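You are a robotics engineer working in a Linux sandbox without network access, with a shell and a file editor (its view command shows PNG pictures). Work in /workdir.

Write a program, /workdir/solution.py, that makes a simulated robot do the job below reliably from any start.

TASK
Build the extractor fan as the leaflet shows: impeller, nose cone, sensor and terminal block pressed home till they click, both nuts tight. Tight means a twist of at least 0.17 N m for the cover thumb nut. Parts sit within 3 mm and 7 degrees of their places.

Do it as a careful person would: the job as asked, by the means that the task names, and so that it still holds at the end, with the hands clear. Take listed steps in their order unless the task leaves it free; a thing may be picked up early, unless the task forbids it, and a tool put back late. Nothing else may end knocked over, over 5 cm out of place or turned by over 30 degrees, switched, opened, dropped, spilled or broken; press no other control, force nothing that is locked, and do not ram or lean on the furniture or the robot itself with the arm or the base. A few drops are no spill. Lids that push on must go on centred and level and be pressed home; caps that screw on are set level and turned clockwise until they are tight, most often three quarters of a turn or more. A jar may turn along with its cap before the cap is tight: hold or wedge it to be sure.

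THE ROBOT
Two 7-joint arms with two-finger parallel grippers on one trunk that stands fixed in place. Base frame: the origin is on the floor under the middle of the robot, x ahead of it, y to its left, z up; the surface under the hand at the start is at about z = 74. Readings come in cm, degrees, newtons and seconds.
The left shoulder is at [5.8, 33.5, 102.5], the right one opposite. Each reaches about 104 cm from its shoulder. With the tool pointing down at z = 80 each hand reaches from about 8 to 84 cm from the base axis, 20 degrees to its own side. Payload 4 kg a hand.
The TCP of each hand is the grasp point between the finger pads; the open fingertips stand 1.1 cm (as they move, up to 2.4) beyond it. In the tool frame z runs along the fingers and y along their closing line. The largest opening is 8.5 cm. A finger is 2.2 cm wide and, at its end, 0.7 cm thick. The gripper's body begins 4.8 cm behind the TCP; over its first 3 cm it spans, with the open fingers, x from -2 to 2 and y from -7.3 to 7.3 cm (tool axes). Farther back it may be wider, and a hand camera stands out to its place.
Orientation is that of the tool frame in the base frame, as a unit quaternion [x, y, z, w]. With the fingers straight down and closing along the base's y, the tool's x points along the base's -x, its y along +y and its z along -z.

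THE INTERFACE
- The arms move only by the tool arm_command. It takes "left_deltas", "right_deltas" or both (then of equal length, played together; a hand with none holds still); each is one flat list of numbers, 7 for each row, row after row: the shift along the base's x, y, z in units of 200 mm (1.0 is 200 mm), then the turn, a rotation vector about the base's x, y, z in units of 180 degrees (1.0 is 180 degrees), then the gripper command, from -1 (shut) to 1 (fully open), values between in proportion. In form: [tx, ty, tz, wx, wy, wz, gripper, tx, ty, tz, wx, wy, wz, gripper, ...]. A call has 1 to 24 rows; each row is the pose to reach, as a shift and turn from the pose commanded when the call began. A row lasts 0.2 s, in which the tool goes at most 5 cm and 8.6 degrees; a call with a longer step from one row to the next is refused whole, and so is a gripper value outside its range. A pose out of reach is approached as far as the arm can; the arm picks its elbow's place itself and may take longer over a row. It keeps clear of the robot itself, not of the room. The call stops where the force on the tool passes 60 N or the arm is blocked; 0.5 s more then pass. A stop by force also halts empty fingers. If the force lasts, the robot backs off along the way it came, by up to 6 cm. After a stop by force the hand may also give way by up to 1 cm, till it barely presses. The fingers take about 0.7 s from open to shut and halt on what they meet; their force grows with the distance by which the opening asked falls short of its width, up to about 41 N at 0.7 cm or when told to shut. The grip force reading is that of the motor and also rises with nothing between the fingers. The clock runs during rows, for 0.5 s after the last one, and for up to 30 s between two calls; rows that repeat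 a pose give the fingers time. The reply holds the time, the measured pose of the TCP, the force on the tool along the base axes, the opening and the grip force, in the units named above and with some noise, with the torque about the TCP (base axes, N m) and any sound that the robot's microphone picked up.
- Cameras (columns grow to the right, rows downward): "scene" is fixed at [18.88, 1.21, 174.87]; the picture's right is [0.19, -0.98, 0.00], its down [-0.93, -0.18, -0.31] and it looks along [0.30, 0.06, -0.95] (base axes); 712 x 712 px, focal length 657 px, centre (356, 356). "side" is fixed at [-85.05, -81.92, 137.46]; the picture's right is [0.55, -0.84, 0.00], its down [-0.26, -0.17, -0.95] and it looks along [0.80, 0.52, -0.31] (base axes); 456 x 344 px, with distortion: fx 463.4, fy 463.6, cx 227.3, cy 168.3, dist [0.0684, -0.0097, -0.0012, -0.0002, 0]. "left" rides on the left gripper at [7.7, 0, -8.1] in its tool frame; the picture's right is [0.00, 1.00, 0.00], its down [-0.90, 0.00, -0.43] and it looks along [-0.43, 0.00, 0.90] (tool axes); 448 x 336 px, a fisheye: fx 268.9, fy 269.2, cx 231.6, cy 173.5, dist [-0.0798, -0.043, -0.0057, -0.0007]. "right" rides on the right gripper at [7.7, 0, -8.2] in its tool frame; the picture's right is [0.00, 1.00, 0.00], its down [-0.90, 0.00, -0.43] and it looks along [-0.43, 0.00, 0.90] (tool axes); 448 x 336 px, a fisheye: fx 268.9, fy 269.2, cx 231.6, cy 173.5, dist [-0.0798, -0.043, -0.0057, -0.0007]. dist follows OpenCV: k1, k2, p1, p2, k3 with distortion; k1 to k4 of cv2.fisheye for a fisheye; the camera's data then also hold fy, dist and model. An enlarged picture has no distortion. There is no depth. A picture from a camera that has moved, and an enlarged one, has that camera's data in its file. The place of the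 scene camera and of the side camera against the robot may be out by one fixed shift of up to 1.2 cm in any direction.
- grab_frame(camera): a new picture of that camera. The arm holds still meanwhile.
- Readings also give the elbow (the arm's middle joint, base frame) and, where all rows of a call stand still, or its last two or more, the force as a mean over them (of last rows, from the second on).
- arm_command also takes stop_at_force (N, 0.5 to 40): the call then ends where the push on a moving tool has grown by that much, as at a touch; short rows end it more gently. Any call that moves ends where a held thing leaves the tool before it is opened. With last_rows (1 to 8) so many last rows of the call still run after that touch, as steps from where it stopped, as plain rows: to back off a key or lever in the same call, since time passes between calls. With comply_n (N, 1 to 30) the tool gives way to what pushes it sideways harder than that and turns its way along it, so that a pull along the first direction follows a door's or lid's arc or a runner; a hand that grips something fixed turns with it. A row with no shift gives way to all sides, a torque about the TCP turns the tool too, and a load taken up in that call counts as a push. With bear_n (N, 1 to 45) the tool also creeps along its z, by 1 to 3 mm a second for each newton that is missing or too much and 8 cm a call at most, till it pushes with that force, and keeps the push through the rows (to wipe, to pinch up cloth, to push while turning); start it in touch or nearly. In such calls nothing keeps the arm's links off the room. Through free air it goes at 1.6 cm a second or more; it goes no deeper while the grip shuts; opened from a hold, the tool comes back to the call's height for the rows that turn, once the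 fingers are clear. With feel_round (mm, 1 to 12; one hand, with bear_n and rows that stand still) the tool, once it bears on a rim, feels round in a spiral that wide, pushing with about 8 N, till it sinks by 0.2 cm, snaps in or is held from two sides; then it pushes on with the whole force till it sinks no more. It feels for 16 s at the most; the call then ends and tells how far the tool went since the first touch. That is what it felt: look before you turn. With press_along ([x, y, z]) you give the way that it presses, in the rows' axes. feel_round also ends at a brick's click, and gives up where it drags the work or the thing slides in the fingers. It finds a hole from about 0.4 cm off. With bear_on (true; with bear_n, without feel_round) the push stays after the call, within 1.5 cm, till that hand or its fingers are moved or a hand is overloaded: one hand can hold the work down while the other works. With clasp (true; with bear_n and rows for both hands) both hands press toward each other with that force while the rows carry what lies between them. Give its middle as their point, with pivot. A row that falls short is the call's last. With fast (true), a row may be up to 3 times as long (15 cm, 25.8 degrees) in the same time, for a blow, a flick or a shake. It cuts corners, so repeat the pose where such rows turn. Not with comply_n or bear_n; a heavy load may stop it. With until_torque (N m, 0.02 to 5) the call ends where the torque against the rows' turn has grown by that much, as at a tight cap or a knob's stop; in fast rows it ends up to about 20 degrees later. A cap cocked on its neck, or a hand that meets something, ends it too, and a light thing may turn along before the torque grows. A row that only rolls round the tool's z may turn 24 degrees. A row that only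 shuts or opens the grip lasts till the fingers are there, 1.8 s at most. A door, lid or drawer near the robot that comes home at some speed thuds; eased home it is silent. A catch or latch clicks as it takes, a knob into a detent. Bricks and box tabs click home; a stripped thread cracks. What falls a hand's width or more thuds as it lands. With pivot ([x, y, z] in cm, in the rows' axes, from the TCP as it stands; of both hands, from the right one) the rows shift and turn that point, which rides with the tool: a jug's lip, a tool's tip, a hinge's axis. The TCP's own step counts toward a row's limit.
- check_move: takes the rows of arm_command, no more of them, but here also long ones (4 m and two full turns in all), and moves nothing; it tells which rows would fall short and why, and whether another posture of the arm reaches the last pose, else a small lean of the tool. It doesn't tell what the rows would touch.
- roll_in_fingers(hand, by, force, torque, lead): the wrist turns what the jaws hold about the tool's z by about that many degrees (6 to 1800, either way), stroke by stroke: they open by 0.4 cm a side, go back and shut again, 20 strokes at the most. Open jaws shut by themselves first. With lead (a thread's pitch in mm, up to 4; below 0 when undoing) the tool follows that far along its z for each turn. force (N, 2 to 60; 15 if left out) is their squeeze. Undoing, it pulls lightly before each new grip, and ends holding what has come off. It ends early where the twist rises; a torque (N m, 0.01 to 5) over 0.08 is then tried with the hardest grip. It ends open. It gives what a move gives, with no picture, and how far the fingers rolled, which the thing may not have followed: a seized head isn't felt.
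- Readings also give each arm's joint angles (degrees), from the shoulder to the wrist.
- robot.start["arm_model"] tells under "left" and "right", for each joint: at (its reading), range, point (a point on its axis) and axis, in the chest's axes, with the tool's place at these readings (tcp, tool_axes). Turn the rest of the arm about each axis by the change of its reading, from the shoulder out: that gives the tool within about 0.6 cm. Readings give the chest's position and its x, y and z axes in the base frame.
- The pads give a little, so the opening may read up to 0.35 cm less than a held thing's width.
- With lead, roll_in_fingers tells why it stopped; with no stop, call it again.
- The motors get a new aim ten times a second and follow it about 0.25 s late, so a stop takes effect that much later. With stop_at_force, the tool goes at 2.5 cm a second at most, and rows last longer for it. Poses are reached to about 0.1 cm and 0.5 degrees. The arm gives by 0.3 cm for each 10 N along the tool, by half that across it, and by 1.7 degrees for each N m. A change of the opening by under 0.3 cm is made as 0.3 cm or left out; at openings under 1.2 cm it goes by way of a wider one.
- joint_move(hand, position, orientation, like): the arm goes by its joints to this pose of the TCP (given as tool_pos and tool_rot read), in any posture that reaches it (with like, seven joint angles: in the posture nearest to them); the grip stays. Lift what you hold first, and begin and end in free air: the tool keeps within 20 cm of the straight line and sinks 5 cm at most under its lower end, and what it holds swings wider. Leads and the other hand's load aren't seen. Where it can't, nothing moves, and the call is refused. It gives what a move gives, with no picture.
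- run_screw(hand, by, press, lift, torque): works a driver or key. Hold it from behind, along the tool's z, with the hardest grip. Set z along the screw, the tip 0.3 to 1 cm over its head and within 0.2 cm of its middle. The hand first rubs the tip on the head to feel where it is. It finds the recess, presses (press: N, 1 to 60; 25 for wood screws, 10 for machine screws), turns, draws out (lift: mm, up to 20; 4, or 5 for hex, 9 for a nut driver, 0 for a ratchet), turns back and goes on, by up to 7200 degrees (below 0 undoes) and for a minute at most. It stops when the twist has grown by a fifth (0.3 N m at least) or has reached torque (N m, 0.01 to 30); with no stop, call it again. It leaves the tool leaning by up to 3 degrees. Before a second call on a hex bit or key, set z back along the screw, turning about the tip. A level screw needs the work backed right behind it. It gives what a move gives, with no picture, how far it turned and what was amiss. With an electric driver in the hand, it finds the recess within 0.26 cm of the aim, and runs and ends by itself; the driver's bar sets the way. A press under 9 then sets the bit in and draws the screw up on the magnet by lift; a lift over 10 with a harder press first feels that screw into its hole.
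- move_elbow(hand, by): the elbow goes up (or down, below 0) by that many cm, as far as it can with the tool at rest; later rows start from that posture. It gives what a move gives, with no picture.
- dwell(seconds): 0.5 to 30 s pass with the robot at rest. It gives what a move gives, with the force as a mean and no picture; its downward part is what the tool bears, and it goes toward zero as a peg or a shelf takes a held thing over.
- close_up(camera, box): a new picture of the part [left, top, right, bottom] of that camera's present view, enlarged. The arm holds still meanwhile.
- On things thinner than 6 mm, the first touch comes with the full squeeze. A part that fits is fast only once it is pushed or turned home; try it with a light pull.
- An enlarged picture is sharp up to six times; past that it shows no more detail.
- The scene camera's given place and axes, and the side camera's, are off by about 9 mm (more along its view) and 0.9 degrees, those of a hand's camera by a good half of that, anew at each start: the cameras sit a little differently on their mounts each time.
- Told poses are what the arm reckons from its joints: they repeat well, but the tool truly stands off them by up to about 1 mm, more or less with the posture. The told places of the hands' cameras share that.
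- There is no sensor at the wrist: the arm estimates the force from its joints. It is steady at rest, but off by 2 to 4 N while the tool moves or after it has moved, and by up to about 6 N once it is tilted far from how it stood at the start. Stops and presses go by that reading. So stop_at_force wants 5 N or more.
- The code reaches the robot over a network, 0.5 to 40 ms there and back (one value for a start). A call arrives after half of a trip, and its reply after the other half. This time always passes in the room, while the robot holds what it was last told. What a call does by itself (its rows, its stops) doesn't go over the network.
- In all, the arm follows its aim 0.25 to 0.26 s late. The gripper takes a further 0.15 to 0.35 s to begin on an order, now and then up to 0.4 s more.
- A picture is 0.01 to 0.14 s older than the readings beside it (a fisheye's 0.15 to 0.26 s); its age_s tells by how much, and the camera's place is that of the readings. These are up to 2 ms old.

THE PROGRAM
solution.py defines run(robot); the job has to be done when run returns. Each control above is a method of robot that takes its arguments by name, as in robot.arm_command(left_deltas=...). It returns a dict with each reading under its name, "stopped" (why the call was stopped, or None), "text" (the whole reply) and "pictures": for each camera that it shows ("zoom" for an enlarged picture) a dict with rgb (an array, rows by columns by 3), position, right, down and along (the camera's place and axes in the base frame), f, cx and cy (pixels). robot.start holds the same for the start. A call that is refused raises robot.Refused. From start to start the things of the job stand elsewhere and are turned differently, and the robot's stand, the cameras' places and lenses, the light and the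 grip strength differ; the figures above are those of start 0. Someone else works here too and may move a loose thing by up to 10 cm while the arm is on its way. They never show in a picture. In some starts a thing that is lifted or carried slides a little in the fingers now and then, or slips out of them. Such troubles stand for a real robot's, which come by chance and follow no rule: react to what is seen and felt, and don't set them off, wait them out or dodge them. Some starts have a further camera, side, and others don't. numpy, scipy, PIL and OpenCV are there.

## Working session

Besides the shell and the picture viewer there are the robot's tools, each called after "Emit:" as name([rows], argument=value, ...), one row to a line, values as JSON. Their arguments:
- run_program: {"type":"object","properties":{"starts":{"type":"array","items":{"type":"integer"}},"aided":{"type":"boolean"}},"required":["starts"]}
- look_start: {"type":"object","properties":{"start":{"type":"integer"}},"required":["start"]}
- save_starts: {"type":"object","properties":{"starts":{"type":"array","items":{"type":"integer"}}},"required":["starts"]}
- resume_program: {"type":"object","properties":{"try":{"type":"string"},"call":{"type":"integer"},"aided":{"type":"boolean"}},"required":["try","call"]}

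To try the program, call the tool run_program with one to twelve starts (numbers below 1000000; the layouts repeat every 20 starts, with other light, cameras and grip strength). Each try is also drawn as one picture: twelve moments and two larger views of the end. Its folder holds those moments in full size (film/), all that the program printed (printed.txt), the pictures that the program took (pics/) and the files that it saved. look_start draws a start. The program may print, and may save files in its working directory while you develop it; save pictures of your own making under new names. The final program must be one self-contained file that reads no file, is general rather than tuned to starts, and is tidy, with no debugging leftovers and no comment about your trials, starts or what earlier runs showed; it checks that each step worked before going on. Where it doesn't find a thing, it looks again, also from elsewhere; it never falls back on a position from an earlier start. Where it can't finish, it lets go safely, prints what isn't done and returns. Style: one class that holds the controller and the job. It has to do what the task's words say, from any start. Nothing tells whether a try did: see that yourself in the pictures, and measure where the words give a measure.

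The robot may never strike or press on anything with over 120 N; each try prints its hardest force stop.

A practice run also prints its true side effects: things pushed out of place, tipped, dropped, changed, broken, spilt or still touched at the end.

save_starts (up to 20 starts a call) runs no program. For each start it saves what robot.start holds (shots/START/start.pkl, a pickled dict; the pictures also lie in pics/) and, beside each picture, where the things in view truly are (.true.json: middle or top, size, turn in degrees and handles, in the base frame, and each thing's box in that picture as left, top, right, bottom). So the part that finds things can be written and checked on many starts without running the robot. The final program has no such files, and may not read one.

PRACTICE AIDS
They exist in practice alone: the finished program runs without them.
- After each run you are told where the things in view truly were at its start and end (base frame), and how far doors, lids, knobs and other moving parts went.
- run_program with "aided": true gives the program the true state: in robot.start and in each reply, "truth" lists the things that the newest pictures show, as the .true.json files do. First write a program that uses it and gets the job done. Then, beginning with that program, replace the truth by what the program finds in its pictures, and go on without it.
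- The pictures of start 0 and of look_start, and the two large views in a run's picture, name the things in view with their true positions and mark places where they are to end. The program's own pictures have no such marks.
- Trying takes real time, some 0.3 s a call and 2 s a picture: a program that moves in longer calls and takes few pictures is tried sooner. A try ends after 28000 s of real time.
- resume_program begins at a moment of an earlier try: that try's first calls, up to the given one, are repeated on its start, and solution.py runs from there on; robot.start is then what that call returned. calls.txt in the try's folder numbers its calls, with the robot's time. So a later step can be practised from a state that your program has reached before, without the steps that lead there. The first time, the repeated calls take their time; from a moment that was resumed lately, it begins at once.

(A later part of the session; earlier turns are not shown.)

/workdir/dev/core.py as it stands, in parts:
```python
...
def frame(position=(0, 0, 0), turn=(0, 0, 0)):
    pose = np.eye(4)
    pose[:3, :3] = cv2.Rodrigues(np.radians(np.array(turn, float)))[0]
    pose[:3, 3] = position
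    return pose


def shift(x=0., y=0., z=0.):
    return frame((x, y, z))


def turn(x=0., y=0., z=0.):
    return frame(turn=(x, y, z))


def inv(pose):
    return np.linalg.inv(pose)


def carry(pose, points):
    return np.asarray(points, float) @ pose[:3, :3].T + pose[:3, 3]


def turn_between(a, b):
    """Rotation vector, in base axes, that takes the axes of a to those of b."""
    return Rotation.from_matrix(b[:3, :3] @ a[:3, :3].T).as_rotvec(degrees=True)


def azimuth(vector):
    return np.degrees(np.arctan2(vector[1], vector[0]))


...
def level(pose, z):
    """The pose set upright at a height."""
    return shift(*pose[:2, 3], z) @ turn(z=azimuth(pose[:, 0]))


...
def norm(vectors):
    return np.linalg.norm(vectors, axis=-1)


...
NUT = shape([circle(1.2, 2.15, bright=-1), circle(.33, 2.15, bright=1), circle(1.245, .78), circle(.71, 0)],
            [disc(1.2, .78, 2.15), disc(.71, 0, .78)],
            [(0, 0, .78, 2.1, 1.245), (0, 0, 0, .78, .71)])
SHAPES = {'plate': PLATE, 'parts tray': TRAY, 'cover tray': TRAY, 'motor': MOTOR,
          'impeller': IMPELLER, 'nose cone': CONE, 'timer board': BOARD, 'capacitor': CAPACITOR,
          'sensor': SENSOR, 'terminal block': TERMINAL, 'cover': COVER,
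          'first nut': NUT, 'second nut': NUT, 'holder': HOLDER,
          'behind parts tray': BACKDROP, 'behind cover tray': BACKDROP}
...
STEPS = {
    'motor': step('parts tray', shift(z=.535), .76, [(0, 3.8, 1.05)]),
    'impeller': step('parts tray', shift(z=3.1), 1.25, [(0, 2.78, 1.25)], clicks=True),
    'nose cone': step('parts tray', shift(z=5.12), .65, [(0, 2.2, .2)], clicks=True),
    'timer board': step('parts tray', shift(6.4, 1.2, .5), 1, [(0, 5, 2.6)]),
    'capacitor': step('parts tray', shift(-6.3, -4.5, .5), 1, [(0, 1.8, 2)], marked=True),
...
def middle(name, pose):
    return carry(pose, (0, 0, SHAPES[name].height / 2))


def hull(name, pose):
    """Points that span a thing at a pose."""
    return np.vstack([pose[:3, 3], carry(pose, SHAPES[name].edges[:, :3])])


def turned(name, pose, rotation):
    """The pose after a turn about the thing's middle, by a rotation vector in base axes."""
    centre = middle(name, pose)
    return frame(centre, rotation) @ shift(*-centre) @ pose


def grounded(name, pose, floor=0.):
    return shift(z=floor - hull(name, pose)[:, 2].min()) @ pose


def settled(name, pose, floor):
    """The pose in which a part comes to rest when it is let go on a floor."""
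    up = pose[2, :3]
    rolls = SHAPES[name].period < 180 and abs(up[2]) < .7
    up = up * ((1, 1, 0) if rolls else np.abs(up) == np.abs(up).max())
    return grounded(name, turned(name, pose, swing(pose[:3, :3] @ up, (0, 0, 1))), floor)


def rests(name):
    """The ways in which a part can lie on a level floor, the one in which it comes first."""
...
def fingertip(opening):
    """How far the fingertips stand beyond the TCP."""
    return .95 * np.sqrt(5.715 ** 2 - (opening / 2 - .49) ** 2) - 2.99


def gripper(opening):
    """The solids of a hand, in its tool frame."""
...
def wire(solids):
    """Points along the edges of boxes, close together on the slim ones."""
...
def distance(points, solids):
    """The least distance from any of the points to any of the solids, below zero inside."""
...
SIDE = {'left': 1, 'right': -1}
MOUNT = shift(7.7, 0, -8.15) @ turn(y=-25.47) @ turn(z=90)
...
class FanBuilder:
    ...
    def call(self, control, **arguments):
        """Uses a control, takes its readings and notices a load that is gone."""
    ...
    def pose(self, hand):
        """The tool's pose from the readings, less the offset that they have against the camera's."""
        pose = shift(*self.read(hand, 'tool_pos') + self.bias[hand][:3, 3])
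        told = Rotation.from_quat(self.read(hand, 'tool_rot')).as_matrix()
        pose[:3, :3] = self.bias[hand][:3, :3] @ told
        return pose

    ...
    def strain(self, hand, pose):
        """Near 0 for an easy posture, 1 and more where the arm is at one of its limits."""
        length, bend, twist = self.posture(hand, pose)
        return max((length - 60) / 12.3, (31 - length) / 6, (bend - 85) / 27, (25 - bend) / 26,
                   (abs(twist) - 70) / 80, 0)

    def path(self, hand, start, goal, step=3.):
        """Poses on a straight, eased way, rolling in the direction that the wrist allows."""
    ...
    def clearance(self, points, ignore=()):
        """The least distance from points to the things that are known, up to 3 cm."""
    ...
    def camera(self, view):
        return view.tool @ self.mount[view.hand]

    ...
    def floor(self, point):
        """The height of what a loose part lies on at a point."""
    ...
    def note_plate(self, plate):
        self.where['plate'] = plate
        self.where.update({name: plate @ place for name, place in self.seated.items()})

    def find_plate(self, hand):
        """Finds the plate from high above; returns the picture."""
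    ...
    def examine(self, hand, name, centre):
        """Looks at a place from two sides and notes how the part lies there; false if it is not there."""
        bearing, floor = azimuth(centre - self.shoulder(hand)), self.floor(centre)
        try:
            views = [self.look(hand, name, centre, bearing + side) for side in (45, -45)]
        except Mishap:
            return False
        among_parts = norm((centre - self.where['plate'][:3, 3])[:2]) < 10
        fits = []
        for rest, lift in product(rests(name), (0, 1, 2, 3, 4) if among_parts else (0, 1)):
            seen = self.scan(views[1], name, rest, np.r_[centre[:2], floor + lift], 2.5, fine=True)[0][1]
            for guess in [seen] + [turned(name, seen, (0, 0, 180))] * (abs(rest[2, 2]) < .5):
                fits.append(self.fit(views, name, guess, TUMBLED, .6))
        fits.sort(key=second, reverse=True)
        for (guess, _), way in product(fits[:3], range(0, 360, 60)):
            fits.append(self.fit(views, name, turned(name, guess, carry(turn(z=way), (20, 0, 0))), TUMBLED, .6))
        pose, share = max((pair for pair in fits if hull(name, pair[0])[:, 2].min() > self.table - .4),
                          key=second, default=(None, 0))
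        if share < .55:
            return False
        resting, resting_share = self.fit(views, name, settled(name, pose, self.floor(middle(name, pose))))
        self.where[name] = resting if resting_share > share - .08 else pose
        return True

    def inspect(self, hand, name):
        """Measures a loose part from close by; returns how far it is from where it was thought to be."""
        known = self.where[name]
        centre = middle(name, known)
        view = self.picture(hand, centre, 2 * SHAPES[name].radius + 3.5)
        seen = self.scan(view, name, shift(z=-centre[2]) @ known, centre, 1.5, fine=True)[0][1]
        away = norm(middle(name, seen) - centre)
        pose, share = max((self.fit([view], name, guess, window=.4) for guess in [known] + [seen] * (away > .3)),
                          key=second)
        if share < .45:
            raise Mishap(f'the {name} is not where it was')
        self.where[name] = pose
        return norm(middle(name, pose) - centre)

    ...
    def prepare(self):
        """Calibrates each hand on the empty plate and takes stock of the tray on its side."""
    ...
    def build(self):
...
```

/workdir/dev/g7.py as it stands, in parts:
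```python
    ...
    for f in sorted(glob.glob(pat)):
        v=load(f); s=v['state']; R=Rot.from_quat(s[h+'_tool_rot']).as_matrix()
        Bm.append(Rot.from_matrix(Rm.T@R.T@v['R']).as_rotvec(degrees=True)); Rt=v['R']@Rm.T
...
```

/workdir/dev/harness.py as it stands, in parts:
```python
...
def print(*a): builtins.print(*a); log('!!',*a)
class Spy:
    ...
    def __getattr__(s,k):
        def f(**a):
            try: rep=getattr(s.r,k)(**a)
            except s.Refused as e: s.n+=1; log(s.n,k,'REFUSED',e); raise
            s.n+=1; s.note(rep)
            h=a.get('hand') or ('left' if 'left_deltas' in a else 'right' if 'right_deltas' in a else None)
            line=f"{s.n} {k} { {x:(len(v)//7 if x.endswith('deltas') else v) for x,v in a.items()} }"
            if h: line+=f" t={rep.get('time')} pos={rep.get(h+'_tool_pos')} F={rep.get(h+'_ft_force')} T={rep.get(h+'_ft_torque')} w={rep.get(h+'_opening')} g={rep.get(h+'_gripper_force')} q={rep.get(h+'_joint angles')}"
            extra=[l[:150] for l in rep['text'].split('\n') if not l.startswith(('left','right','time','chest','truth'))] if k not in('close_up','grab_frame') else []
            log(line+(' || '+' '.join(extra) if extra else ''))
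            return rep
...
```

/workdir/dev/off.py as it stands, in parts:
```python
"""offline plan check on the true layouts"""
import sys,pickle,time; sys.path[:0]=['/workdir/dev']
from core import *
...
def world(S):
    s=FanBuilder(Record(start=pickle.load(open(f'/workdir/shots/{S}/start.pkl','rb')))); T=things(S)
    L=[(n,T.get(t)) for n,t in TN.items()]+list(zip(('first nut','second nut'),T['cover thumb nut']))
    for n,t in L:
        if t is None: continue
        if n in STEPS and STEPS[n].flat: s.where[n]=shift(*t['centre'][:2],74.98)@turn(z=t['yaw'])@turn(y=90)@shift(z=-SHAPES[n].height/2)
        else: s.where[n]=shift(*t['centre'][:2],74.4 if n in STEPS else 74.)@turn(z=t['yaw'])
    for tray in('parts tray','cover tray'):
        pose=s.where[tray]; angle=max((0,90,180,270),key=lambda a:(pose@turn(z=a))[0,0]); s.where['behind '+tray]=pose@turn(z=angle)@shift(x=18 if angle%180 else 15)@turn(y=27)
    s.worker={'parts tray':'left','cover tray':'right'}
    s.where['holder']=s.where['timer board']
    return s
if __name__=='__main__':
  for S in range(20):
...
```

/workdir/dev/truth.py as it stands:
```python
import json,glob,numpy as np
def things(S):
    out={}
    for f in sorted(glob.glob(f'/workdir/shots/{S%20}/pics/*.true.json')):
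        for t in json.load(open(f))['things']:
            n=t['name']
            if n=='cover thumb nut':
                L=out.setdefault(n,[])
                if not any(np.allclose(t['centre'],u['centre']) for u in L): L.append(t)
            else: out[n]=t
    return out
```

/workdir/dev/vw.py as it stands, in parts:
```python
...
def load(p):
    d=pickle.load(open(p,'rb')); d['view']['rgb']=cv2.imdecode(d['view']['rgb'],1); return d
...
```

```bash
cd /workdir && sed -i 's/for guess in \[known\] + \[seen\] \* (away > .3)),/for guess in ((known, seen) if away > .3 else (known,))),/; s/for guess in \[seen\] + \[turned(name, seen, (0, 0, 180))\] \* (abs(rest\[2, 2\]) < .5):/for guess in (seen,) if abs(rest[2, 2]) > .5 else (seen, turned(name, seen, (0, 0, 180))):/' dev/core.py && cat > dev/mock.py <<'E'
"""kinematic mock: mock.py S [part-to-drop|- [seed]] ; vision = truth"""
import sys,pickle,builtins; sys.path[:0]=['/workdir/dev']
import core; from core import *
from off import world
def same(a,b): return SHAPES[a] is SHAPES[b]
class Bot:
    class Refused(Exception): pass
    def __init__(s,S,drop,seed):
        s.start=pickle.load(open(f'/workdir/shots/{S}/start.pkl','rb')); s.W=world(S); s.T=s.W.where; s.rng=np.random.default_rng(seed); s.drop=list(drop); s.notes=[]
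        for n in('sensor','terminal block'):
            for _ in range(200):
                p=turned(n,s.T[n],(0,0,s.rng.uniform(0,360)))
                if s.W.clearance(hull(n,p),[n])>0: break
            s.T[n]=p
        s.cmd={h:s.W.pose(h) for h in SIDE}; s.pos=dict(s.cmd); s.w={h:8.5 for h in SIDE}; s.F={h:0. for h in SIDE}; s.hold={h:None for h in SIDE}; s.t=0; s.snapped=set(); s.tight=set(); s.order=[]; s.rows=0
    def rep(s,**k):
        r=dict(time=s.t,stopped=None,text=''); r.update(k)
        for h in SIDE: r.update({h+'_tool_pos':s.pos[h][:3,3].copy(),h+'_tool_rot':Rotation.from_matrix(s.pos[h][:3,:3]).as_quat(),h+'_ft_force':(0,0,s.F[h]),h+'_opening':s.w[h]})
        return r
    def dwell(s,seconds): s.t+=seconds; return s.rep()
    def over_seat(s,n,p):
        for m in STEPS:
            seat=s.T['plate']@STEPS[m].seat
            if same(m,n) and norm((p-seat)[:2,3])<.3 and p[2,2]>.99: return seat[2,3]+(.6 if SHAPES[n] is NUT else 0)
    def between(s,h,p,w):
        pad=carry(p,(0,0,fingertip(w)-.5))
        n=min(STEPS,key=lambda n:(round(distance(carry(inv(s.T[n]),[pad]),SHAPES[n].solids),1),-s.T[n][2,3])); return n if distance(carry(inv(s.T[n]),[pad]),SHAPES[n].solids)<.6 else None
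    def arm_command(s,left_deltas=None,right_deltas=None,stop_at_force=None):
        h='left' if left_deltas else 'right'; R=np.reshape(left_deltas or right_deltas,(-1,7)); assert len(R)<=24
        c0=s.cmd[h]; P=[frame(c0[:3,3]+20*r[:3],180*r[3:6])@shift(*-c0[:3,3])@c0 for r in R]
        for a,b in zip([c0]+P,P):
            if norm((a-b)[:3,3])>5 or norm(turn_between(a,b))>8.6: raise s.Refused('step too long')
        s.t+=.5; heard=None; w=(R[0,6]+1)*4.25
        if w>.5 and s.hold[h]:
            n=s.hold[h][0]; s.hold[h]=None; z=s.over_seat(n,s.T[n])
            if z is None: s.T[n]=settled(n,s.T[n],s.W.floor(middle(n,s.T[n])))
            else: s.T[n]=level(s.T[n],z); s.order.append(n); s.W.seated.update({n:0} if n=='cover' else {})
        if w<.5 and not s.hold[h] and s.w[h]>.5 and len(R)==1 and norm(R[0,:3])<1e-6 and (n:=s.between(h,s.pos[h],s.w[h])):
            g=inv(s.pos[h])@s.T[n]; s.hold[h]=(n,g); s.rows=0; s.when=s.rng.integers(4,26)
            s.w[h]=np.ptp(hull(n,g)[:,1]) if n not in('cover','impeller') else STEPS[n].grips[0][1]
        elif not s.hold[h]: s.w[h]=w
        f0=s.F[h]
        for p in P:
            s.t+=.2; s.cmd[h]=p; up=0; n=None
            if s.hold[h]:
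                n,g=s.hold[h]; q=p@g; z=s.over_seat(n,q); up=max(0,z-q[2,3] if z else s.W.floor(middle(n,q))-hull(n,q)[:,2].min())
            elif s.w[h]==0:
                tip=carry(p,(0,0,fingertip(0))); L=[(hull(m,s.T[m])[:,2].max(),m) for m in STEPS if norm(tip[:2]-s.T[m][:2,3])<1]
                if L: z,n=max(L); up=max(0,z-tip[2])
            s.pos[h]=shift(z=up)@p; s.F[h]=15*up
            if s.hold[h]: s.T[n]=s.pos[h]@g; s.rows+=1
            if n and STEPS[n].clicks and s.F[h]>{'impeller':44,'nose cone':12,'sensor':25,'terminal block':35}[n] and n not in s.snapped: s.snapped.add(n); heard='snap'
            if s.W.strain(h,p)>1.05: s.notes.append(f'strain{s.t:.0f}')
            pts=carry(s.pos[h],wire(gripper(s.w[h]))); ig=[n] if n else []
            c=s.W.clearance(pts,ig+['motor']*('impeller' in s.order))
            if c<-.02 or pts[:,2].min()<74: s.notes.append(f'hit{s.t:.0f}:{c:.2f}:'+min(s.T,key=lambda m:s.W.clearance(pts,[o for o in s.T if o!=m])))
            if s.hold[h] and s.drop and s.drop[0]==n and s.rows>=s.when:
                s.drop.pop(0); s.hold[h]=None; s.w[h]=0; c=middle(n,s.T[n]); ways=rests(n)+[grounded(n,turn(x=180))]*STEPS[n].flat
                if n=='timer board': ways=ways[1:]
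                if n=='motor': ways=ways[:2]
                for k in range(2000):
                    xy=c+s.rng.normal(0,1.5+k/100,3); q=turn(z=s.rng.uniform(0,360))@ways[s.rng.integers(len(ways))]; q=shift(*(xy-middle(n,q))[:2],s.W.floor(xy))@q
                    if s.W.clearance(np.vstack([hull(n,q),middle(n,q)]),[n])>.02 and all(distance(carry(inv(q),hull(o,s.T[o])),SHAPES[n].bulk)>0 for o in s.T if o!=n): break
                s.T[n]=q; s.notes.append(f'DROP {n} up={q[2,2]:.0f} floor={s.W.floor(xy)-74:.1f} {carry(inv(s.T["plate"]),xy)[:2].round(1)}'); s.cmd[h]=s.pos[h]; return s.rep(stopped='left the tool')
            if s.F[h]>(f0+stop_at_force if stop_at_force else 60):
                s.cmd[h]=s.pos[h]; s.F[h]=0
                if not stop_at_force: s.notes.append('FORCE')
                return s.rep(stopped='force',heard=heard)
        return s.rep(heard=heard)
    def roll_in_fingers(s,hand,by,force,torque,lead):
        n=s.between(hand,s.pos[hand],2.5); z=74+7.29; new=s.T[n][2,3]-by/3600; s.T[n]=level(s.T[n],max(new,z)); s.t+=10
        if new<z and torque>.2: s.tight.add(n)
        return s.rep(stopped='the twist rose' if new<z else None)
class M(FanBuilder):
    def picture(s,hand,point,size):
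        if not s.still: s.call('dwell',seconds=.5)
        l=carry(inv(s.pose(hand)@MOUNT),point)
        if abs(l[0]/l[2])>1 or abs(l[1]/l[2])>.7: s.robot.notes.append(f'offview{s.robot.t:.0f}')
        return Record(hand=hand,tool=s.pose(hand))
    def calibrate(s,hand): s.find_plate(hand); s.table_for[hand]=74.
    def scan(s,view,name,rest,centre,reach,count=1,fine=False):
        T=s.robot.T; L=[]
        for n in T:
            if same(n,name) and (np.abs((middle(n,T[n])-centre)[:2])<reach).all() and abs(abs(T[n][2,2])-abs(rest[2,2]))<.3:
                p=T[n]
                if n in STEPS and STEPS[n].marked and abs(p[2,2])<.5 and s.robot.rng.random()<.5 and not fine: p=turned(n,p,(0,0,180))
                if n in STEPS and STEPS[n].marked and abs(p[2,2])>.5 and p[2,2]*rest[2,2]<0: p=turned(n,p,180*p[:3,0])
                if n in STEPS and STEPS[n].marked and fine and p[:3,2]@rest[:3,2]<0: p=turned(n,p,180*p[:3,0])
                L.append((1.,p))
        return L+[(.2,shift(*centre-middle(name,rest)*(1,1,0))@rest)]
    def fit(s,views,name,guess,spread=None,window=.3,axes=None,calibrate=False):
        T=s.robot.T; L=[]
        for n in T:
            if same(n,name) and norm(middle(n,T[n])-middle(n,guess))<.9:
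                P=[T[n]]+([turned(n,T[n],a*T[n][:3,0]) for a in((90,180,270) if n=='terminal block' else(180,))] if n in STEPS and STEPS[n].marked else [])
                for p in P:
                    if p[:3,2]@guess[:3,2]>.93:
                        q=p@turn(z=azimuth((inv(p)@guess)[:,0])) if SHAPES[n].period<180 else max((p,p@turn(z=180)),key=lambda q:q[:,0]@guess[:,0])
                        return q,.9
        return guess,.2
    def marks(s,view,name,pose):
        t=s.camera(view)[:3,3]-carry(pose,(0,0,SHAPES[name].height))
        return None if pose[:3,2]@t/norm(t)<.25 else .5*(pose[:3,2]@s.robot.T[name][:3,2]>.9)
def trial(S,drop=(),seed=0,only=None):
    b=Bot(S,drop,seed); out=[]; core.print=lambda *a:out.append(' '.join(map(str,a))); m=M(b)
    if only:
        m.prepare(); m.prepare=lambda:0; names=list(STEPS); k=names.index(only)
        for n in names[:k]: b.T[n]=b.T['plate']@STEPS[n].seat; m.seated[n]=STEPS[n].seat; m.finished.append(n); b.order.append(n); m.clicked.add(n)
        if k>7: b.W.seated['cover']=0
        m.note_plate(m.where['plate']); inst=m.install
        class Done(Exception): pass
        def install(n):
            if n!=only: raise Done
            inst(n)
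        m.install=install
        try: m.build()
        except Done: out.append('ok')
    else: m.build()
    return f'{S}/{seed} t={b.t:.0f} '+' '.join(out).replace('Trouble: the ','')[:260]+' | '+' '.join(list(dict.fromkeys(b.notes))[:6])
if __name__=='__main__':
    a=sys.argv[1:]
    for S in eval(a[0]):
        if len(a)>1:
            for n in a[1].split(','): builtins.print(trial(S%20,[n],S,n),flush=True)
        else: builtins.print(trial(S%20,(),S),flush=True)
E
time python3 dev/mock.py "range(4)"
```

```text
0/0 t=544 The fan is built. | strain283 strain284 strain289 strain290 strain291
1/1 t=555 The fan is built. | strain1
2/2 t=304 Trouble: no way to take the sensor. Trouble: no way to take the sensor. Trouble: no way to take the sensor. Trouble: no way to take the sensor. Trouble: no way to take the sensor. Trouble: no way to take the sensor. Not done: sensor, terminal block, cover, fir | 
3/3 t=514 The fan is built. | 
real	1m21.490s
user	1m18.531s
sys	0m0.205s
```

```bash
cd /workdir && ls && ls dev runs && cat mk.sh lg.sh
```

```text
dev
lg.sh
m0.png
m12.png
m16.png
m4.png
m8.png
mk.sh
mont.py
pics
runs
shots
solution.py
start0
tv.py
v.png
v2.png
v3.png
dev:
_a.png
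_b.png
_board.png
_c.png
_capac.png
_cone.png
_imp.png
_motor.png
_sensor.png
_term.png
base.py
core.py
core_v1.py
core_v2.py
e1.py
e2.py
e3.py
full.py
g1.py
g2.py
g3.py
g4.py
g5.py
g6.py
g7.py
g8.py
harness.py
mock.py
off.py
p1.pkl
p2.pkl
p3.pkl
pr.pkl
truth.py
vis0.py
vw.py
x1.py
x2.py
x3.py
x4.py
x5.py
x6.py
xlib.py

runs:
002_start1
003_start1
004_start1
005_start1
006_start1
007_start1
008_start0
009_start0
010_start0
011_start0
012_start0
013_start0
014_start0
015_start0
016_start0
017_start0
018_start1
018_start3
018_start4
018_start5
019_start3
020_start3
021_start4
#!/bin/bash
# mk.sh files... : core + harness + experiment files -> solution.py
cd /workdir; (sed '/^def run(robot)/,$d' dev/core.py; cat dev/harness.py; for f in "$@"; do cat dev/$f; done) > solution.py; python3 -c "import solution"
#!/bin/bash
# lg.sh run : condensed log
grep -v -e ' dwell' -e close_up /workdir/runs/$1*/log.txt | sed 's/arm_command //; s/left_deltas/L/; s/right_deltas/R/; s/ q=\[[^]]*\]//; s/ T=\[[^]]*\]//; s/the force on the tool changed.*/F/; s/np.float64//g; s/stop_at_force/sf/' | tr -d "'"
```

```bash
cd /workdir && sed -n 1,480p dev/core.py
```

```text
"""Builds the extractor fan of the leaflet, guided by the two hand cameras.

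Lengths are in cm and angles in degrees. Poses are 4x4 matrices in the base frame.
"""
from contextlib import suppress
from itertools import product
from operator import itemgetter
from types import SimpleNamespace as Record

import cv2
import numpy as np
from scipy.spatial.transform import Rotation

first, second = itemgetter(0), itemgetter(1)


# ---------------------------------------------------------------- poses

def frame(position=(0, 0, 0), turn=(0, 0, 0)):
    pose = np.eye(4)
    pose[:3, :3] = cv2.Rodrigues(np.radians(np.array(turn, float)))[0]
    pose[:3, 3] = position
    return pose


def shift(x=0., y=0., z=0.):
    return frame((x, y, z))


def turn(x=0., y=0., z=0.):
    return frame(turn=(x, y, z))


def inv(pose):
    return np.linalg.inv(pose)


def carry(pose, points):
    return np.asarray(points, float) @ pose[:3, :3].T + pose[:3, 3]


def turn_between(a, b):
    """Rotation vector, in base axes, that takes the axes of a to those of b."""
    return Rotation.from_matrix(b[:3, :3] @ a[:3, :3].T).as_rotvec(degrees=True)


def azimuth(vector):
    return np.degrees(np.arctan2(vector[1], vector[0]))


def wrap(angle, period=360.):
    return (angle + period / 2) % period - period / 2


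def pointing_down(position, heading=0., lean=0.):
    """Tool pose with its camera toward `heading`; a positive lean raises the camera."""
    return shift(*position) @ turn(z=heading) @ turn(x=180) @ turn(y=lean)


def level(pose, z):
    """The pose set upright at a height."""
    return shift(*pose[:2, 3], z) @ turn(z=azimuth(pose[:, 0]))


def swing(a, b):
    """Rotation vector of the shortest turn from one direction to another."""
    axis = np.cross(a, b)
    return axis / max(norm(axis), 1e-9) * np.degrees(np.arctan2(norm(axis), np.dot(a, b)))


def norm(vectors):
    return np.linalg.norm(vectors, axis=-1)


# ---------------------------------------------------------------- shapes
# An edge is a row of samples: point, tangent, and the way to its brighter side (or zero).
# A solid is an upright disc or box, hollow where it has an inner size.

def circle(radius, z, x=0., y=0., bright=0):
    count = int(np.clip(radius * 25, 14, 72))
    angles = (np.arange(count) + .5) * 2 * np.pi / count
    out = np.c_[np.cos(angles), np.sin(angles), np.zeros(count)]
    return np.hstack([(x, y, z) + radius * out, np.cross((0, 0, 1), out), bright * out])


def segment(start, end, bright=(0, 0, 0)):
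    start, span = np.array(start, float), np.subtract(end, start)
    count = int(np.clip(norm(span) * 4, 3, 24))
    points = start + np.linspace(.1, .9, count)[:, None] * span
    return np.hstack([points, np.tile(np.r_[span / norm(span), bright], (count, 1))])


def rectangle(a, b, z, x=0., y=0., bright=0):
    corners = [(x + a, y - b, z), (x + a, y + b, z), (x - a, y + b, z), (x - a, y - b, z)]
    outward = np.array([(1, 0, 0), (0, 1, 0), (-1, 0, 0), (0, -1, 0)])
    return np.vstack([segment(corners[i], corners[(i + 1) % 4], bright * outward[i])
                      for i in range(4)])


def cuboid(a, b, z0, z1, x=0., y=0., bright=0):
    uprights = [segment((x + i, y + j, z0), (x + i, y + j, z1)) for i in (-a, a) for j in (-b, b)]
    return np.vstack([rectangle(a, b, z, x, y, bright) for z in (z0, z1)] + uprights)


def placed(edges, pose):
    return np.hstack([carry(pose, edges[:, :3]), edges[:, 3:6] @ pose[:3, :3].T, edges[:, 6:] @ pose[:3, :3].T])


def disc(radius, z0, z1, x=0., y=0., inner=None):
    return Record(round=True, middle=np.array([x, y]), z0=z0, z1=z1, outer=radius, inner=inner)


def box(half, z0, z1, x=0., y=0., inner=None):
    return Record(round=False, middle=np.array([x, y]), z0=z0, z1=z1, outer=np.array(half),
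                  inner=inner and np.array(inner))


def shape(edges, solids, flanks=(), period=0, hue=None, grain=.1, bulk=()):
    """`flanks` (x, y, z0, z1, radius) are round walls, whose outline depends on the viewer.

    The shape repeats every `period` degrees about z (0: round) and is sought at `grain` cm a pixel.
    `bulk` is further room that it takes up without hiding its own edges.
    """
    edges = np.vstack(edges)
    top = max(solid.z1 for solid in solids)
    return Record(edges=edges, solids=solids, flanks=flanks, period=period, hue=hue, grain=grain,
                  bulk=solids + list(bulk), height=top, radius=norm(edges[:, :3] - (0, 0, top / 2)).max())


POSTS = ((6.4, -6.4), (-6.4, 6.4))

PLATE = shape(
    [circle(4.885, 4.13, bright=-1), circle(4.59, 4.13, bright=1),
     circle(2.254, 1.29, bright=-1), circle(1.936, 1.29, bright=1),
     circle(1.23, 1.5, -6.3, -4.5, -1), circle(.94, 1.5, -6.3, -4.5, 1),
     rectangle(7.81, 7.81, 1.39, bright=1), rectangle(8.105, 8.105, 1.39, bright=-1),
     rectangle(8.445, 8.445, .5, bright=-1), rectangle(.54, 2.84, 1.5, 6.4, 1.2, -1),
     cuboid(.94, 1.336, .5, 1.485, -6.4, .5, 1), cuboid(1.843, .94, .5, 1.48, 0, -6.35, 1)]
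    + [segment(*carry(turn(z=k), [(r0, .372 * s, .535), (r1, .372 * s, .535), (0, -s, 0)]))
       for k in (0, 90, 180, 270) for s in (-1, 1) for r0, r1 in ((.5, 1.9), (2.4, 4.5))]
    + [circle(.5, 6.82, x, y) for x, y in POSTS],
    [box((8.1, 8.1), .5, 1.39, inner=(7.81, 7.81)),
     disc(4.885, .5, 4.13, inner=4.59), disc(2.254, .5, 1.29, inner=1.936),
     disc(1.23, .5, 1.5, -6.3, -4.5, inner=.94), box((.54, 2.84), .5, 1.5, 6.4, 1.2),
     box((.94, 1.336), .5, 1.485, -6.4, .5), box((1.843, .94), .5, 1.48, 0, -6.35)]
    + [disc(r, .5, z, x, y) for x, y in POSTS for r, z in ((.5, 6.82), (.3, 8.3))],
    [(x, y, z0, z1, r) for x, y in POSTS for z0, z1, r in ((1.5, 6.82, .5), (6.82, 8.2, .3))],
    period=360, grain=.2)

TRAY = shape([rectangle(11.45, 14.45, 1.2, bright=1)], [box((11.4, 14.4), 0, 1.2, inner=(11.1, 14.1))],
             period=180, grain=.3, bulk=[box((11.5, 14.5), 0, 1.4, inner=(11.1, 14.1))])

HOLDER = shape([cuboid(.88, 2, 0, .95)], [box((.88, 2), 0, .95)])

BACKDROP = shape([cuboid(10, 20, 0, 32, x=10)], [box((10, 20), 0, 32, x=10)])

MOTOR = shape(
    [circle(1.9, z) for z in (.14, .79, 1.68, 2.24)]
    + [circle(1.75, 2.39), circle(.5, 2.56), circle(.22, 3.8)],
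    [disc(1.9, 0, 2.24), disc(1.75, 0, 2.39), disc(.5, 0, 2.56), disc(.3, 0, 3.8)],
    [(0, 0, .1, 2.24, 1.9), (0, 0, 2.56, 3.7, .3)])

BLADE = np.array([(1.6, -.81, .2), (4.19, -.81, .2), (4.19, .865, 1.04), (1.6, .865, 1.04)])
IMPELLER = shape(
    [circle(1.39, 2.01), circle(.5, 2.63), circle(.5, 2.03)]
    + [segment(*carry(turn(z=k * 360 / 7), BLADE[i:i + 2])) for k in range(7) for i in range(3)],
    [disc(1.39, 0, 2.01), disc(.5, 0, 2.65)],
    [(0, 0, 1.2, 2.01, 1.39), (0, 0, 2.03, 2.63, .5)],
    period=360 / 7, hue=215, bulk=[disc(4.3, .1, 1.1)])

CONE = shape([circle(1.1, .05), circle(1.1, .67), circle(1.08, 1.05)],
             [disc(1.1, 0, .98), disc(.5, 0, 1.5)], [(0, 0, 0, .98, 1.1)])

CHIPS = np.vstack([rectangle(.475, .465, .3, -2.075, -1.265, -1), rectangle(.4, .815, .3, -2.35, 1.115)])
BOARD = shape([cuboid(.19, 2.5, 0, 4.2)] + [placed(CHIPS, turn(z=k) @ turn(y=90)) for k in (0, 180)],
              [box((.19, 2.5), 0, 4.2)], period=180, hue=130)

CAPACITOR = shape([circle(.895, .07), circle(.895, 3.7), circle(.76, 3.8)],
                  [disc(.895, 0, 3.7), disc(.76, 0, 3.8)], [(0, 0, 0, 3.7, .895)], hue=48)

SENSOR = shape([cuboid(.58, .98, .02, 3.38)], [box((.58, .98), .02, 3.38)], period=180, hue=0)

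TERMINAL = shape([cuboid(.58, 1.48, .02, 2.98)], [box((.58, 1.48), .02, 2.98)], period=180, hue=24)

COVER = shape(
    [cuboid(8.5, 8.5, 0, 6.7), circle(1.7, 8.11), circle(1.51, 8.3)]
    + [circle(.42, 6.7, x, y, 1) for x, y in POSTS]
    + [circle(2.005 + .749 * k + .338 * i, 6.82, bright=2 * i - 1) for k in range(6) for i in (0, 1)],
    [box((8.5, 8.5), 0, 6.7), disc(1.7, 6.7, 8.11), disc(1.51, 6.7, 8.3)],
    [(0, 0, 6.9, 8.11, 1.7)], period=180, grain=.15)

NUT = shape([circle(1.2, 2.15, bright=-1), circle(.33, 2.15, bright=1), circle(1.245, .78), circle(.71, 0)],
            [disc(1.2, .78, 2.15), disc(.71, 0, .78)],
            [(0, 0, .78, 2.1, 1.245), (0, 0, 0, .78, .71)])

SHAPES = {'plate': PLATE, 'parts tray': TRAY, 'cover tray': TRAY, 'motor': MOTOR,
          'impeller': IMPELLER, 'nose cone': CONE, 'timer board': BOARD, 'capacitor': CAPACITOR,
          'sensor': SENSOR, 'terminal block': TERMINAL, 'cover': COVER,
          'first nut': NUT, 'second nut': NUT, 'holder': HOLDER,
          'behind parts tray': BACKDROP, 'behind cover tray': BACKDROP}


def step(tray, seat, depth, grips, clicks=False, flat=False, marked=False):
    """A part comes from a tray, where it may lie `flat`, and goes `depth` into its `seat` on the plate.

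    Its `grips` are (heading, width, height of the fingertips). A `marked` part shows which way up
    it belongs only by the look of its top face.
    """
    return Record(tray=tray, seat=seat, depth=depth, grips=grips, clicks=clicks, flat=flat, marked=marked)


STEPS = {
    'motor': step('parts tray', shift(z=.535), .76, [(0, 3.8, 1.05)]),
    'impeller': step('parts tray', shift(z=3.1), 1.25, [(0, 2.78, 1.25)], clicks=True),
    'nose cone': step('parts tray', shift(z=5.12), .65, [(0, 2.2, .2)], clicks=True),
    'timer board': step('parts tray', shift(6.4, 1.2, .5), 1, [(0, 5, 2.6)]),
    'capacitor': step('parts tray', shift(-6.3, -4.5, .5), 1, [(0, 1.8, 2)], marked=True),
    'sensor': step('parts tray', shift(-6.4, .5, .5), 1, [(0, 2, 2.1)], clicks=True, flat=True, marked=True),
    'terminal block': step('parts tray', shift(0, -6.35, .5) @ turn(z=90), 1, [(0, 3, 1.8)],
                           clicks=True, flat=True, marked=True),
    'cover': step('cover tray', shift(z=.5), 1.5, [(0, 3.4, 6.95), (90, 3.4, 6.95)]),
    'first nut': step('cover tray', shift(*POSTS[0], 7.29), 1, [(0, 2.5, 1.1)]),
    'second nut': step('cover tray', shift(*POSTS[1], 7.29), 1, [(0, 2.5, 1.1)]),
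}


def middle(name, pose):
    return carry(pose, (0, 0, SHAPES[name].height / 2))


def hull(name, pose):
    """Points that span a thing at a pose."""
    return np.vstack([pose[:3, 3], carry(pose, SHAPES[name].edges[:, :3])])


def turned(name, pose, rotation):
    """The pose after a turn about the thing's middle, by a rotation vector in base axes."""
    centre = middle(name, pose)
    return frame(centre, rotation) @ shift(*-centre) @ pose


def grounded(name, pose, floor=0.):
    return shift(z=floor - hull(name, pose)[:, 2].min()) @ pose


def settled(name, pose, floor):
    """The pose in which a part comes to rest when it is let go on a floor."""
    up = pose[2, :3]
    rolls = SHAPES[name].period < 180 and abs(up[2]) < .7
    up = up * ((1, 1, 0) if rolls else np.abs(up) == np.abs(up).max())
    return grounded(name, turned(name, pose, swing(pose[:3, :3] @ up, (0, 0, 1))), floor)


def rests(name):
    """The ways in which a part can lie on a level floor, the one in which it comes first."""
    upright, lying, inverted, on_edge = (grounded(name, t) for t in (turn(), turn(y=90), turn(x=180), turn(x=90)))
    if STEPS[name].flat:
        return [lying, upright, on_edge]
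    return {'cover': [upright], 'impeller': [upright], 'timer board': [upright, lying]}.get(
        name, [upright, lying, inverted])


def twins(name):
    """The turns about its axis that leave a part as it was."""
    return [turn(z=angle) for angle in range(0, 360, 180 if SHAPES[name].period == 180 else 15)]


def fingertip(opening):
    """How far the fingertips stand beyond the TCP."""
    return .95 * np.sqrt(5.715 ** 2 - (opening / 2 - .49) ** 2) - 2.99


def gripper(opening):
    """The solids of a hand, in its tool frame."""
    tip, y = fingertip(opening), opening / 2
    fingers = [box(half, z0, z1, y=side * (y + offset)) for side in (-1, 1)
               for half, z0, z1, offset in (((1.1, .33), tip - 3.75, tip, .33),
                                            ((1.1, .3), tip - 4.3, tip - .65, .95),
                                            ((1.8, 1.55), -5.5, tip - 4.2, 1.55))]
    return fingers + [box((2, 6.3 + .14 * opening), -10, -4.9), box((4.6, 4.6), -32, -9.5),
                      box((1.2, 2), -12.2, -8.4, x=-4.2), box((3, 1.4), -11.7, -8.3, x=7),
                      box((4, 4.6), -16.3, -14, x=4)]


def wire(solids):
    """Points along the edges of boxes, close together on the slim ones."""
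    points = []
    for solid in solids:
        low = np.r_[solid.middle - solid.outer, solid.z0]
        high = np.r_[solid.middle + solid.outer, solid.z1]
        step = .3 if solid.outer[1] < .5 else .9
        grid = np.stack(np.meshgrid(*[np.linspace(a, b, int((b - a) / step) + 2)
                                      for a, b in zip(low, high)]), -1).reshape(-1, 3)
        points.append(grid[(np.isclose(grid, low) | np.isclose(grid, high)).sum(1) >= 2])
    return np.vstack(points)


def distance(points, solids):
    """The least distance from any of the points to any of the solids, below zero inside."""
    least = np.inf
    for solid in solids:
        offset = np.abs(points[:, :2] - solid.middle)

        def beyond(size):
            if solid.round:
                return norm(offset) - size
            return norm(np.maximum(offset - size, 0)) + np.minimum((offset - size).max(1), 0)

        across = beyond(solid.outer)
        if solid.inner is not None:
            across = np.maximum(across, -beyond(solid.inner))
        gaps = np.c_[across, np.maximum(solid.z0 - points[:, 2], points[:, 2] - solid.z1)]
        least = min(least, (norm(np.maximum(gaps, 0)) + np.minimum(gaps.max(1), 0)).min())
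    return least


def hidden(points, eye, solids, slack=.03):
    """Which of the points the solids hide from the eye."""
    rays = np.where(np.abs(eye - points) < 1e-9, 1e-9, eye - points)
    result = np.zeros(len(points), bool)
    for solid in solids:
        start, ray = points[:, :2] - solid.middle, rays[:, :2]

        def crossing(size):
            if solid.round:
                a, b = (ray * ray).sum(1), (start * ray).sum(1)
                root = np.sqrt(np.maximum(b * b - a * ((start * start).sum(1) - size ** 2), 0))
                return (-b - root) / a, (-b + root) / a
            sides = np.stack([(-size - start) / ray, (size - start) / ray])
            return sides.min(0).max(1), sides.max(0).min(1)

        levels = (np.array([[solid.z0 + slack], [solid.z1 - slack]]) - points[:, 2]) / rays[:, 2]
        enter, leave = crossing(solid.outer - slack)
        near = np.maximum(np.maximum(levels.min(0), enter), 0)
        far = np.minimum(np.minimum(levels.max(0), leave), 1)
        hit = near < far
        if solid.inner is not None:
            enter, leave = crossing(solid.inner + slack)
            hit &= (near < enter) | (far > leave)
        result |= hit
    return result


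def outline(model, eye):
    """The edge samples of a shape that an eye, given in the shape's frame, can see."""
    edges = [model.edges]
    for x, y, z0, z1, radius in model.flanks:
        toward = eye[:2] - (x, y)
        if norm(toward) > radius:
            for angle in np.radians(azimuth(toward)) + np.arccos(radius / norm(toward)) * np.array([-1, 1]):
                spot = (x + radius * np.cos(angle), y + radius * np.sin(angle))
                edges.append(segment((*spot, z0), (*spot, z1)))
    edges = np.vstack(edges)
    return edges[~hidden(edges[:, :3], eye, model.solids)]


# ---------------------------------------------------------------- the robot and the job

SIDE = {'left': 1, 'right': -1}
MOUNT = shift(7.7, 0, -8.15) @ turn(y=-25.47) @ turn(z=90)
UPPER_ARM, FOREARM, WRIST = 42., 31.4, 30.95
STIFFNESS = np.array([25, 25, 15])      # N a cm by which the commanded pose lies beyond a touch
TRAY_FLOOR = .4
HEADROOM = 5.5          # height over the table that clears any small part
THREAD_PITCH = .1
TIGHT = .3              # N m, well over the 0.17 asked for

# How far a pose may be off along and about x, y and z.
FREE = (2, 2, 2, 5, 5, 10)
RESTING = (1, 1, .01, .1, .1, 10)
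TUMBLED = (2, 2, 2, 20, 20, 20)


class Mishap(Exception):
    """An attempt went wrong; another may succeed."""


class FanBuilder:
    def __init__(self, robot):
        self.robot = robot
        self.readings = dict(robot.start)
        self.lens = {hand: robot.start['pictures'][hand] for hand in SIDE}
        self.bias = {hand: np.eye(4) for hand in SIDE}
        self.mount = {hand: MOUNT for hand in SIDE}
        self.white = {hand: np.ones(3) for hand in SIDE}
        self.asked = {hand: 8.5 for hand in SIDE}
        self.held = {hand: None for hand in SIDE}
        self.worker = {}        # tray: the hand on its side
        self.where = {}         # thing: its pose, as far as it is known
        self.seated = {}        # part: its pose on the plate
        self.clicked = set()
        self.finished = []
        self.last_seen = None
        self.heard = []
        self.table = 74.
        self.table_for = {}     # hand: the table's height as its camera sees it
        self.busy = set(SIDE)
        self.still = False
        self.aim = {hand: self.pose(hand) for hand in SIDE}

    # ------------------------------------------------------------ moving

    def call(self, control, **arguments):
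        """Uses a control, takes its readings and notices a load that is gone."""
        try:
            reply = getattr(self.robot, control)(**arguments)
        except self.robot.Refused as refusal:
            raise Mishap(str(refusal)) from refusal
        self.readings.update(reply)
        self.still = control in ('dwell', 'close_up')
        self.heard.append(str(reply.get('heard')))
        for hand, load in self.held.items():
            if load and self.read(hand, 'opening') < load.width - .7:
                self.held[hand], self.aim[hand] = None, self.pose(hand)
                self.last_seen = middle(load.name, self.aim[hand] @ load.pose)
                raise Mishap(f'the {load.name} left the fingers')
        return reply

    def read(self, hand, name):
        return np.array(self.readings[f'{hand}_{name}'], float)

    def pose(self, hand):
        """The tool's pose from the readings, less the offset that they have against the camera's."""
        pose = shift(*self.read(hand, 'tool_pos') + self.bias[hand][:3, 3])
        told = Rotation.from_quat(self.read(hand, 'tool_rot')).as_matrix()
        pose[:3, :3] = self.bias[hand][:3, :3] @ told
        return pose

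    def shoulder(self, hand):
        return np.array(self.robot.start['arm_model'][hand]['point'][1]) + self.robot.start['chest position']

    def posture(self, hand, pose, elbow=None):
        """Shoulder-to-wrist distance, wrist bend and wrist twist, with the elbow up unless given."""
        wrist = pose[:3, 3] - WRIST * pose[:3, 2]
        span = wrist - self.shoulder(hand)
        length = norm(span)
        if elbow is None:
            along = min((UPPER_ARM ** 2 - FOREARM ** 2 + length ** 2) / (2 * length), UPPER_ARM)
            up = np.cross(span, np.cross((0, .25 * SIDE[hand], 1), span))
            elbow = (self.shoulder(hand) + along * span / length
                     + np.sqrt(UPPER_ARM ** 2 - along ** 2) * up / norm(up))
        forearm = pose[:3, :3].T @ (wrist - elbow)
        return length, np.degrees(np.arccos(forearm[2] / norm(forearm))), azimuth(forearm)

    def strain(self, hand, pose):
        """Near 0 for an easy posture, 1 and more where the arm is at one of its limits."""
        length, bend, twist = self.posture(hand, pose)
        return max((length - 60) / 12.3, (31 - length) / 6, (bend - 85) / 27, (25 - bend) / 26,
                   (abs(twist) - 70) / 80, 0)

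    def path(self, hand, start, goal, step=3.):
        """Poses on a straight, eased way, rolling in the direction that the wrist allows."""
        lean = swing(start[:3, 2], goal[:3, 2])
        roll = azimuth((inv(turn(*lean) @ start) @ goal)[:, 0])
        needed = self.posture(hand, start)[2] - self.posture(hand, goal)[2]
        roll = needed + wrap(roll - needed)
        span = goal[:3, 3] - start[:3, 3]
        count = int(1.3 * max(norm(span) / step, np.hypot(roll, norm(lean)) / 8.2)) + 1
        poses = []
        for t in np.arange(1, count + 1) / count:
            t -= .3 * np.sin(2 * np.pi * t) / (2 * np.pi)
            pose = turn(*lean * t) @ start @ turn(z=roll * t)
            pose[:3, 3] = start[:3, 3] + span * t
            poses.append(pose)
        return poses

    def follow(self, hand, poses, **options):
        """Plays poses as rows and keeps track of the commanded pose; returns the last reply."""
        calls = -(-len(poses) // 24)
        start = self.aim[hand]
        for batch in np.array_split(poses, calls):
            rows = [np.r_[(pose[:3, 3] - start[:3, 3]) / 20, turn_between(start, pose) / 180,
                          self.asked[hand] / 4.25 - 1] for pose in batch]
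            reply = self.call('arm_command', **{hand + '_deltas': np.ravel(rows).tolist()}, **options)
            way, start = batch[-1][:3, 3] - start[:3, 3], batch[-1]
            if reply['stopped']:
                break
        reached = self.pose(hand)
        offset, twist = reached[:3, 3] - start[:3, 3], turn_between(start, reached)
        along = way * (way @ offset) / max(way @ way, 1e-9)
```

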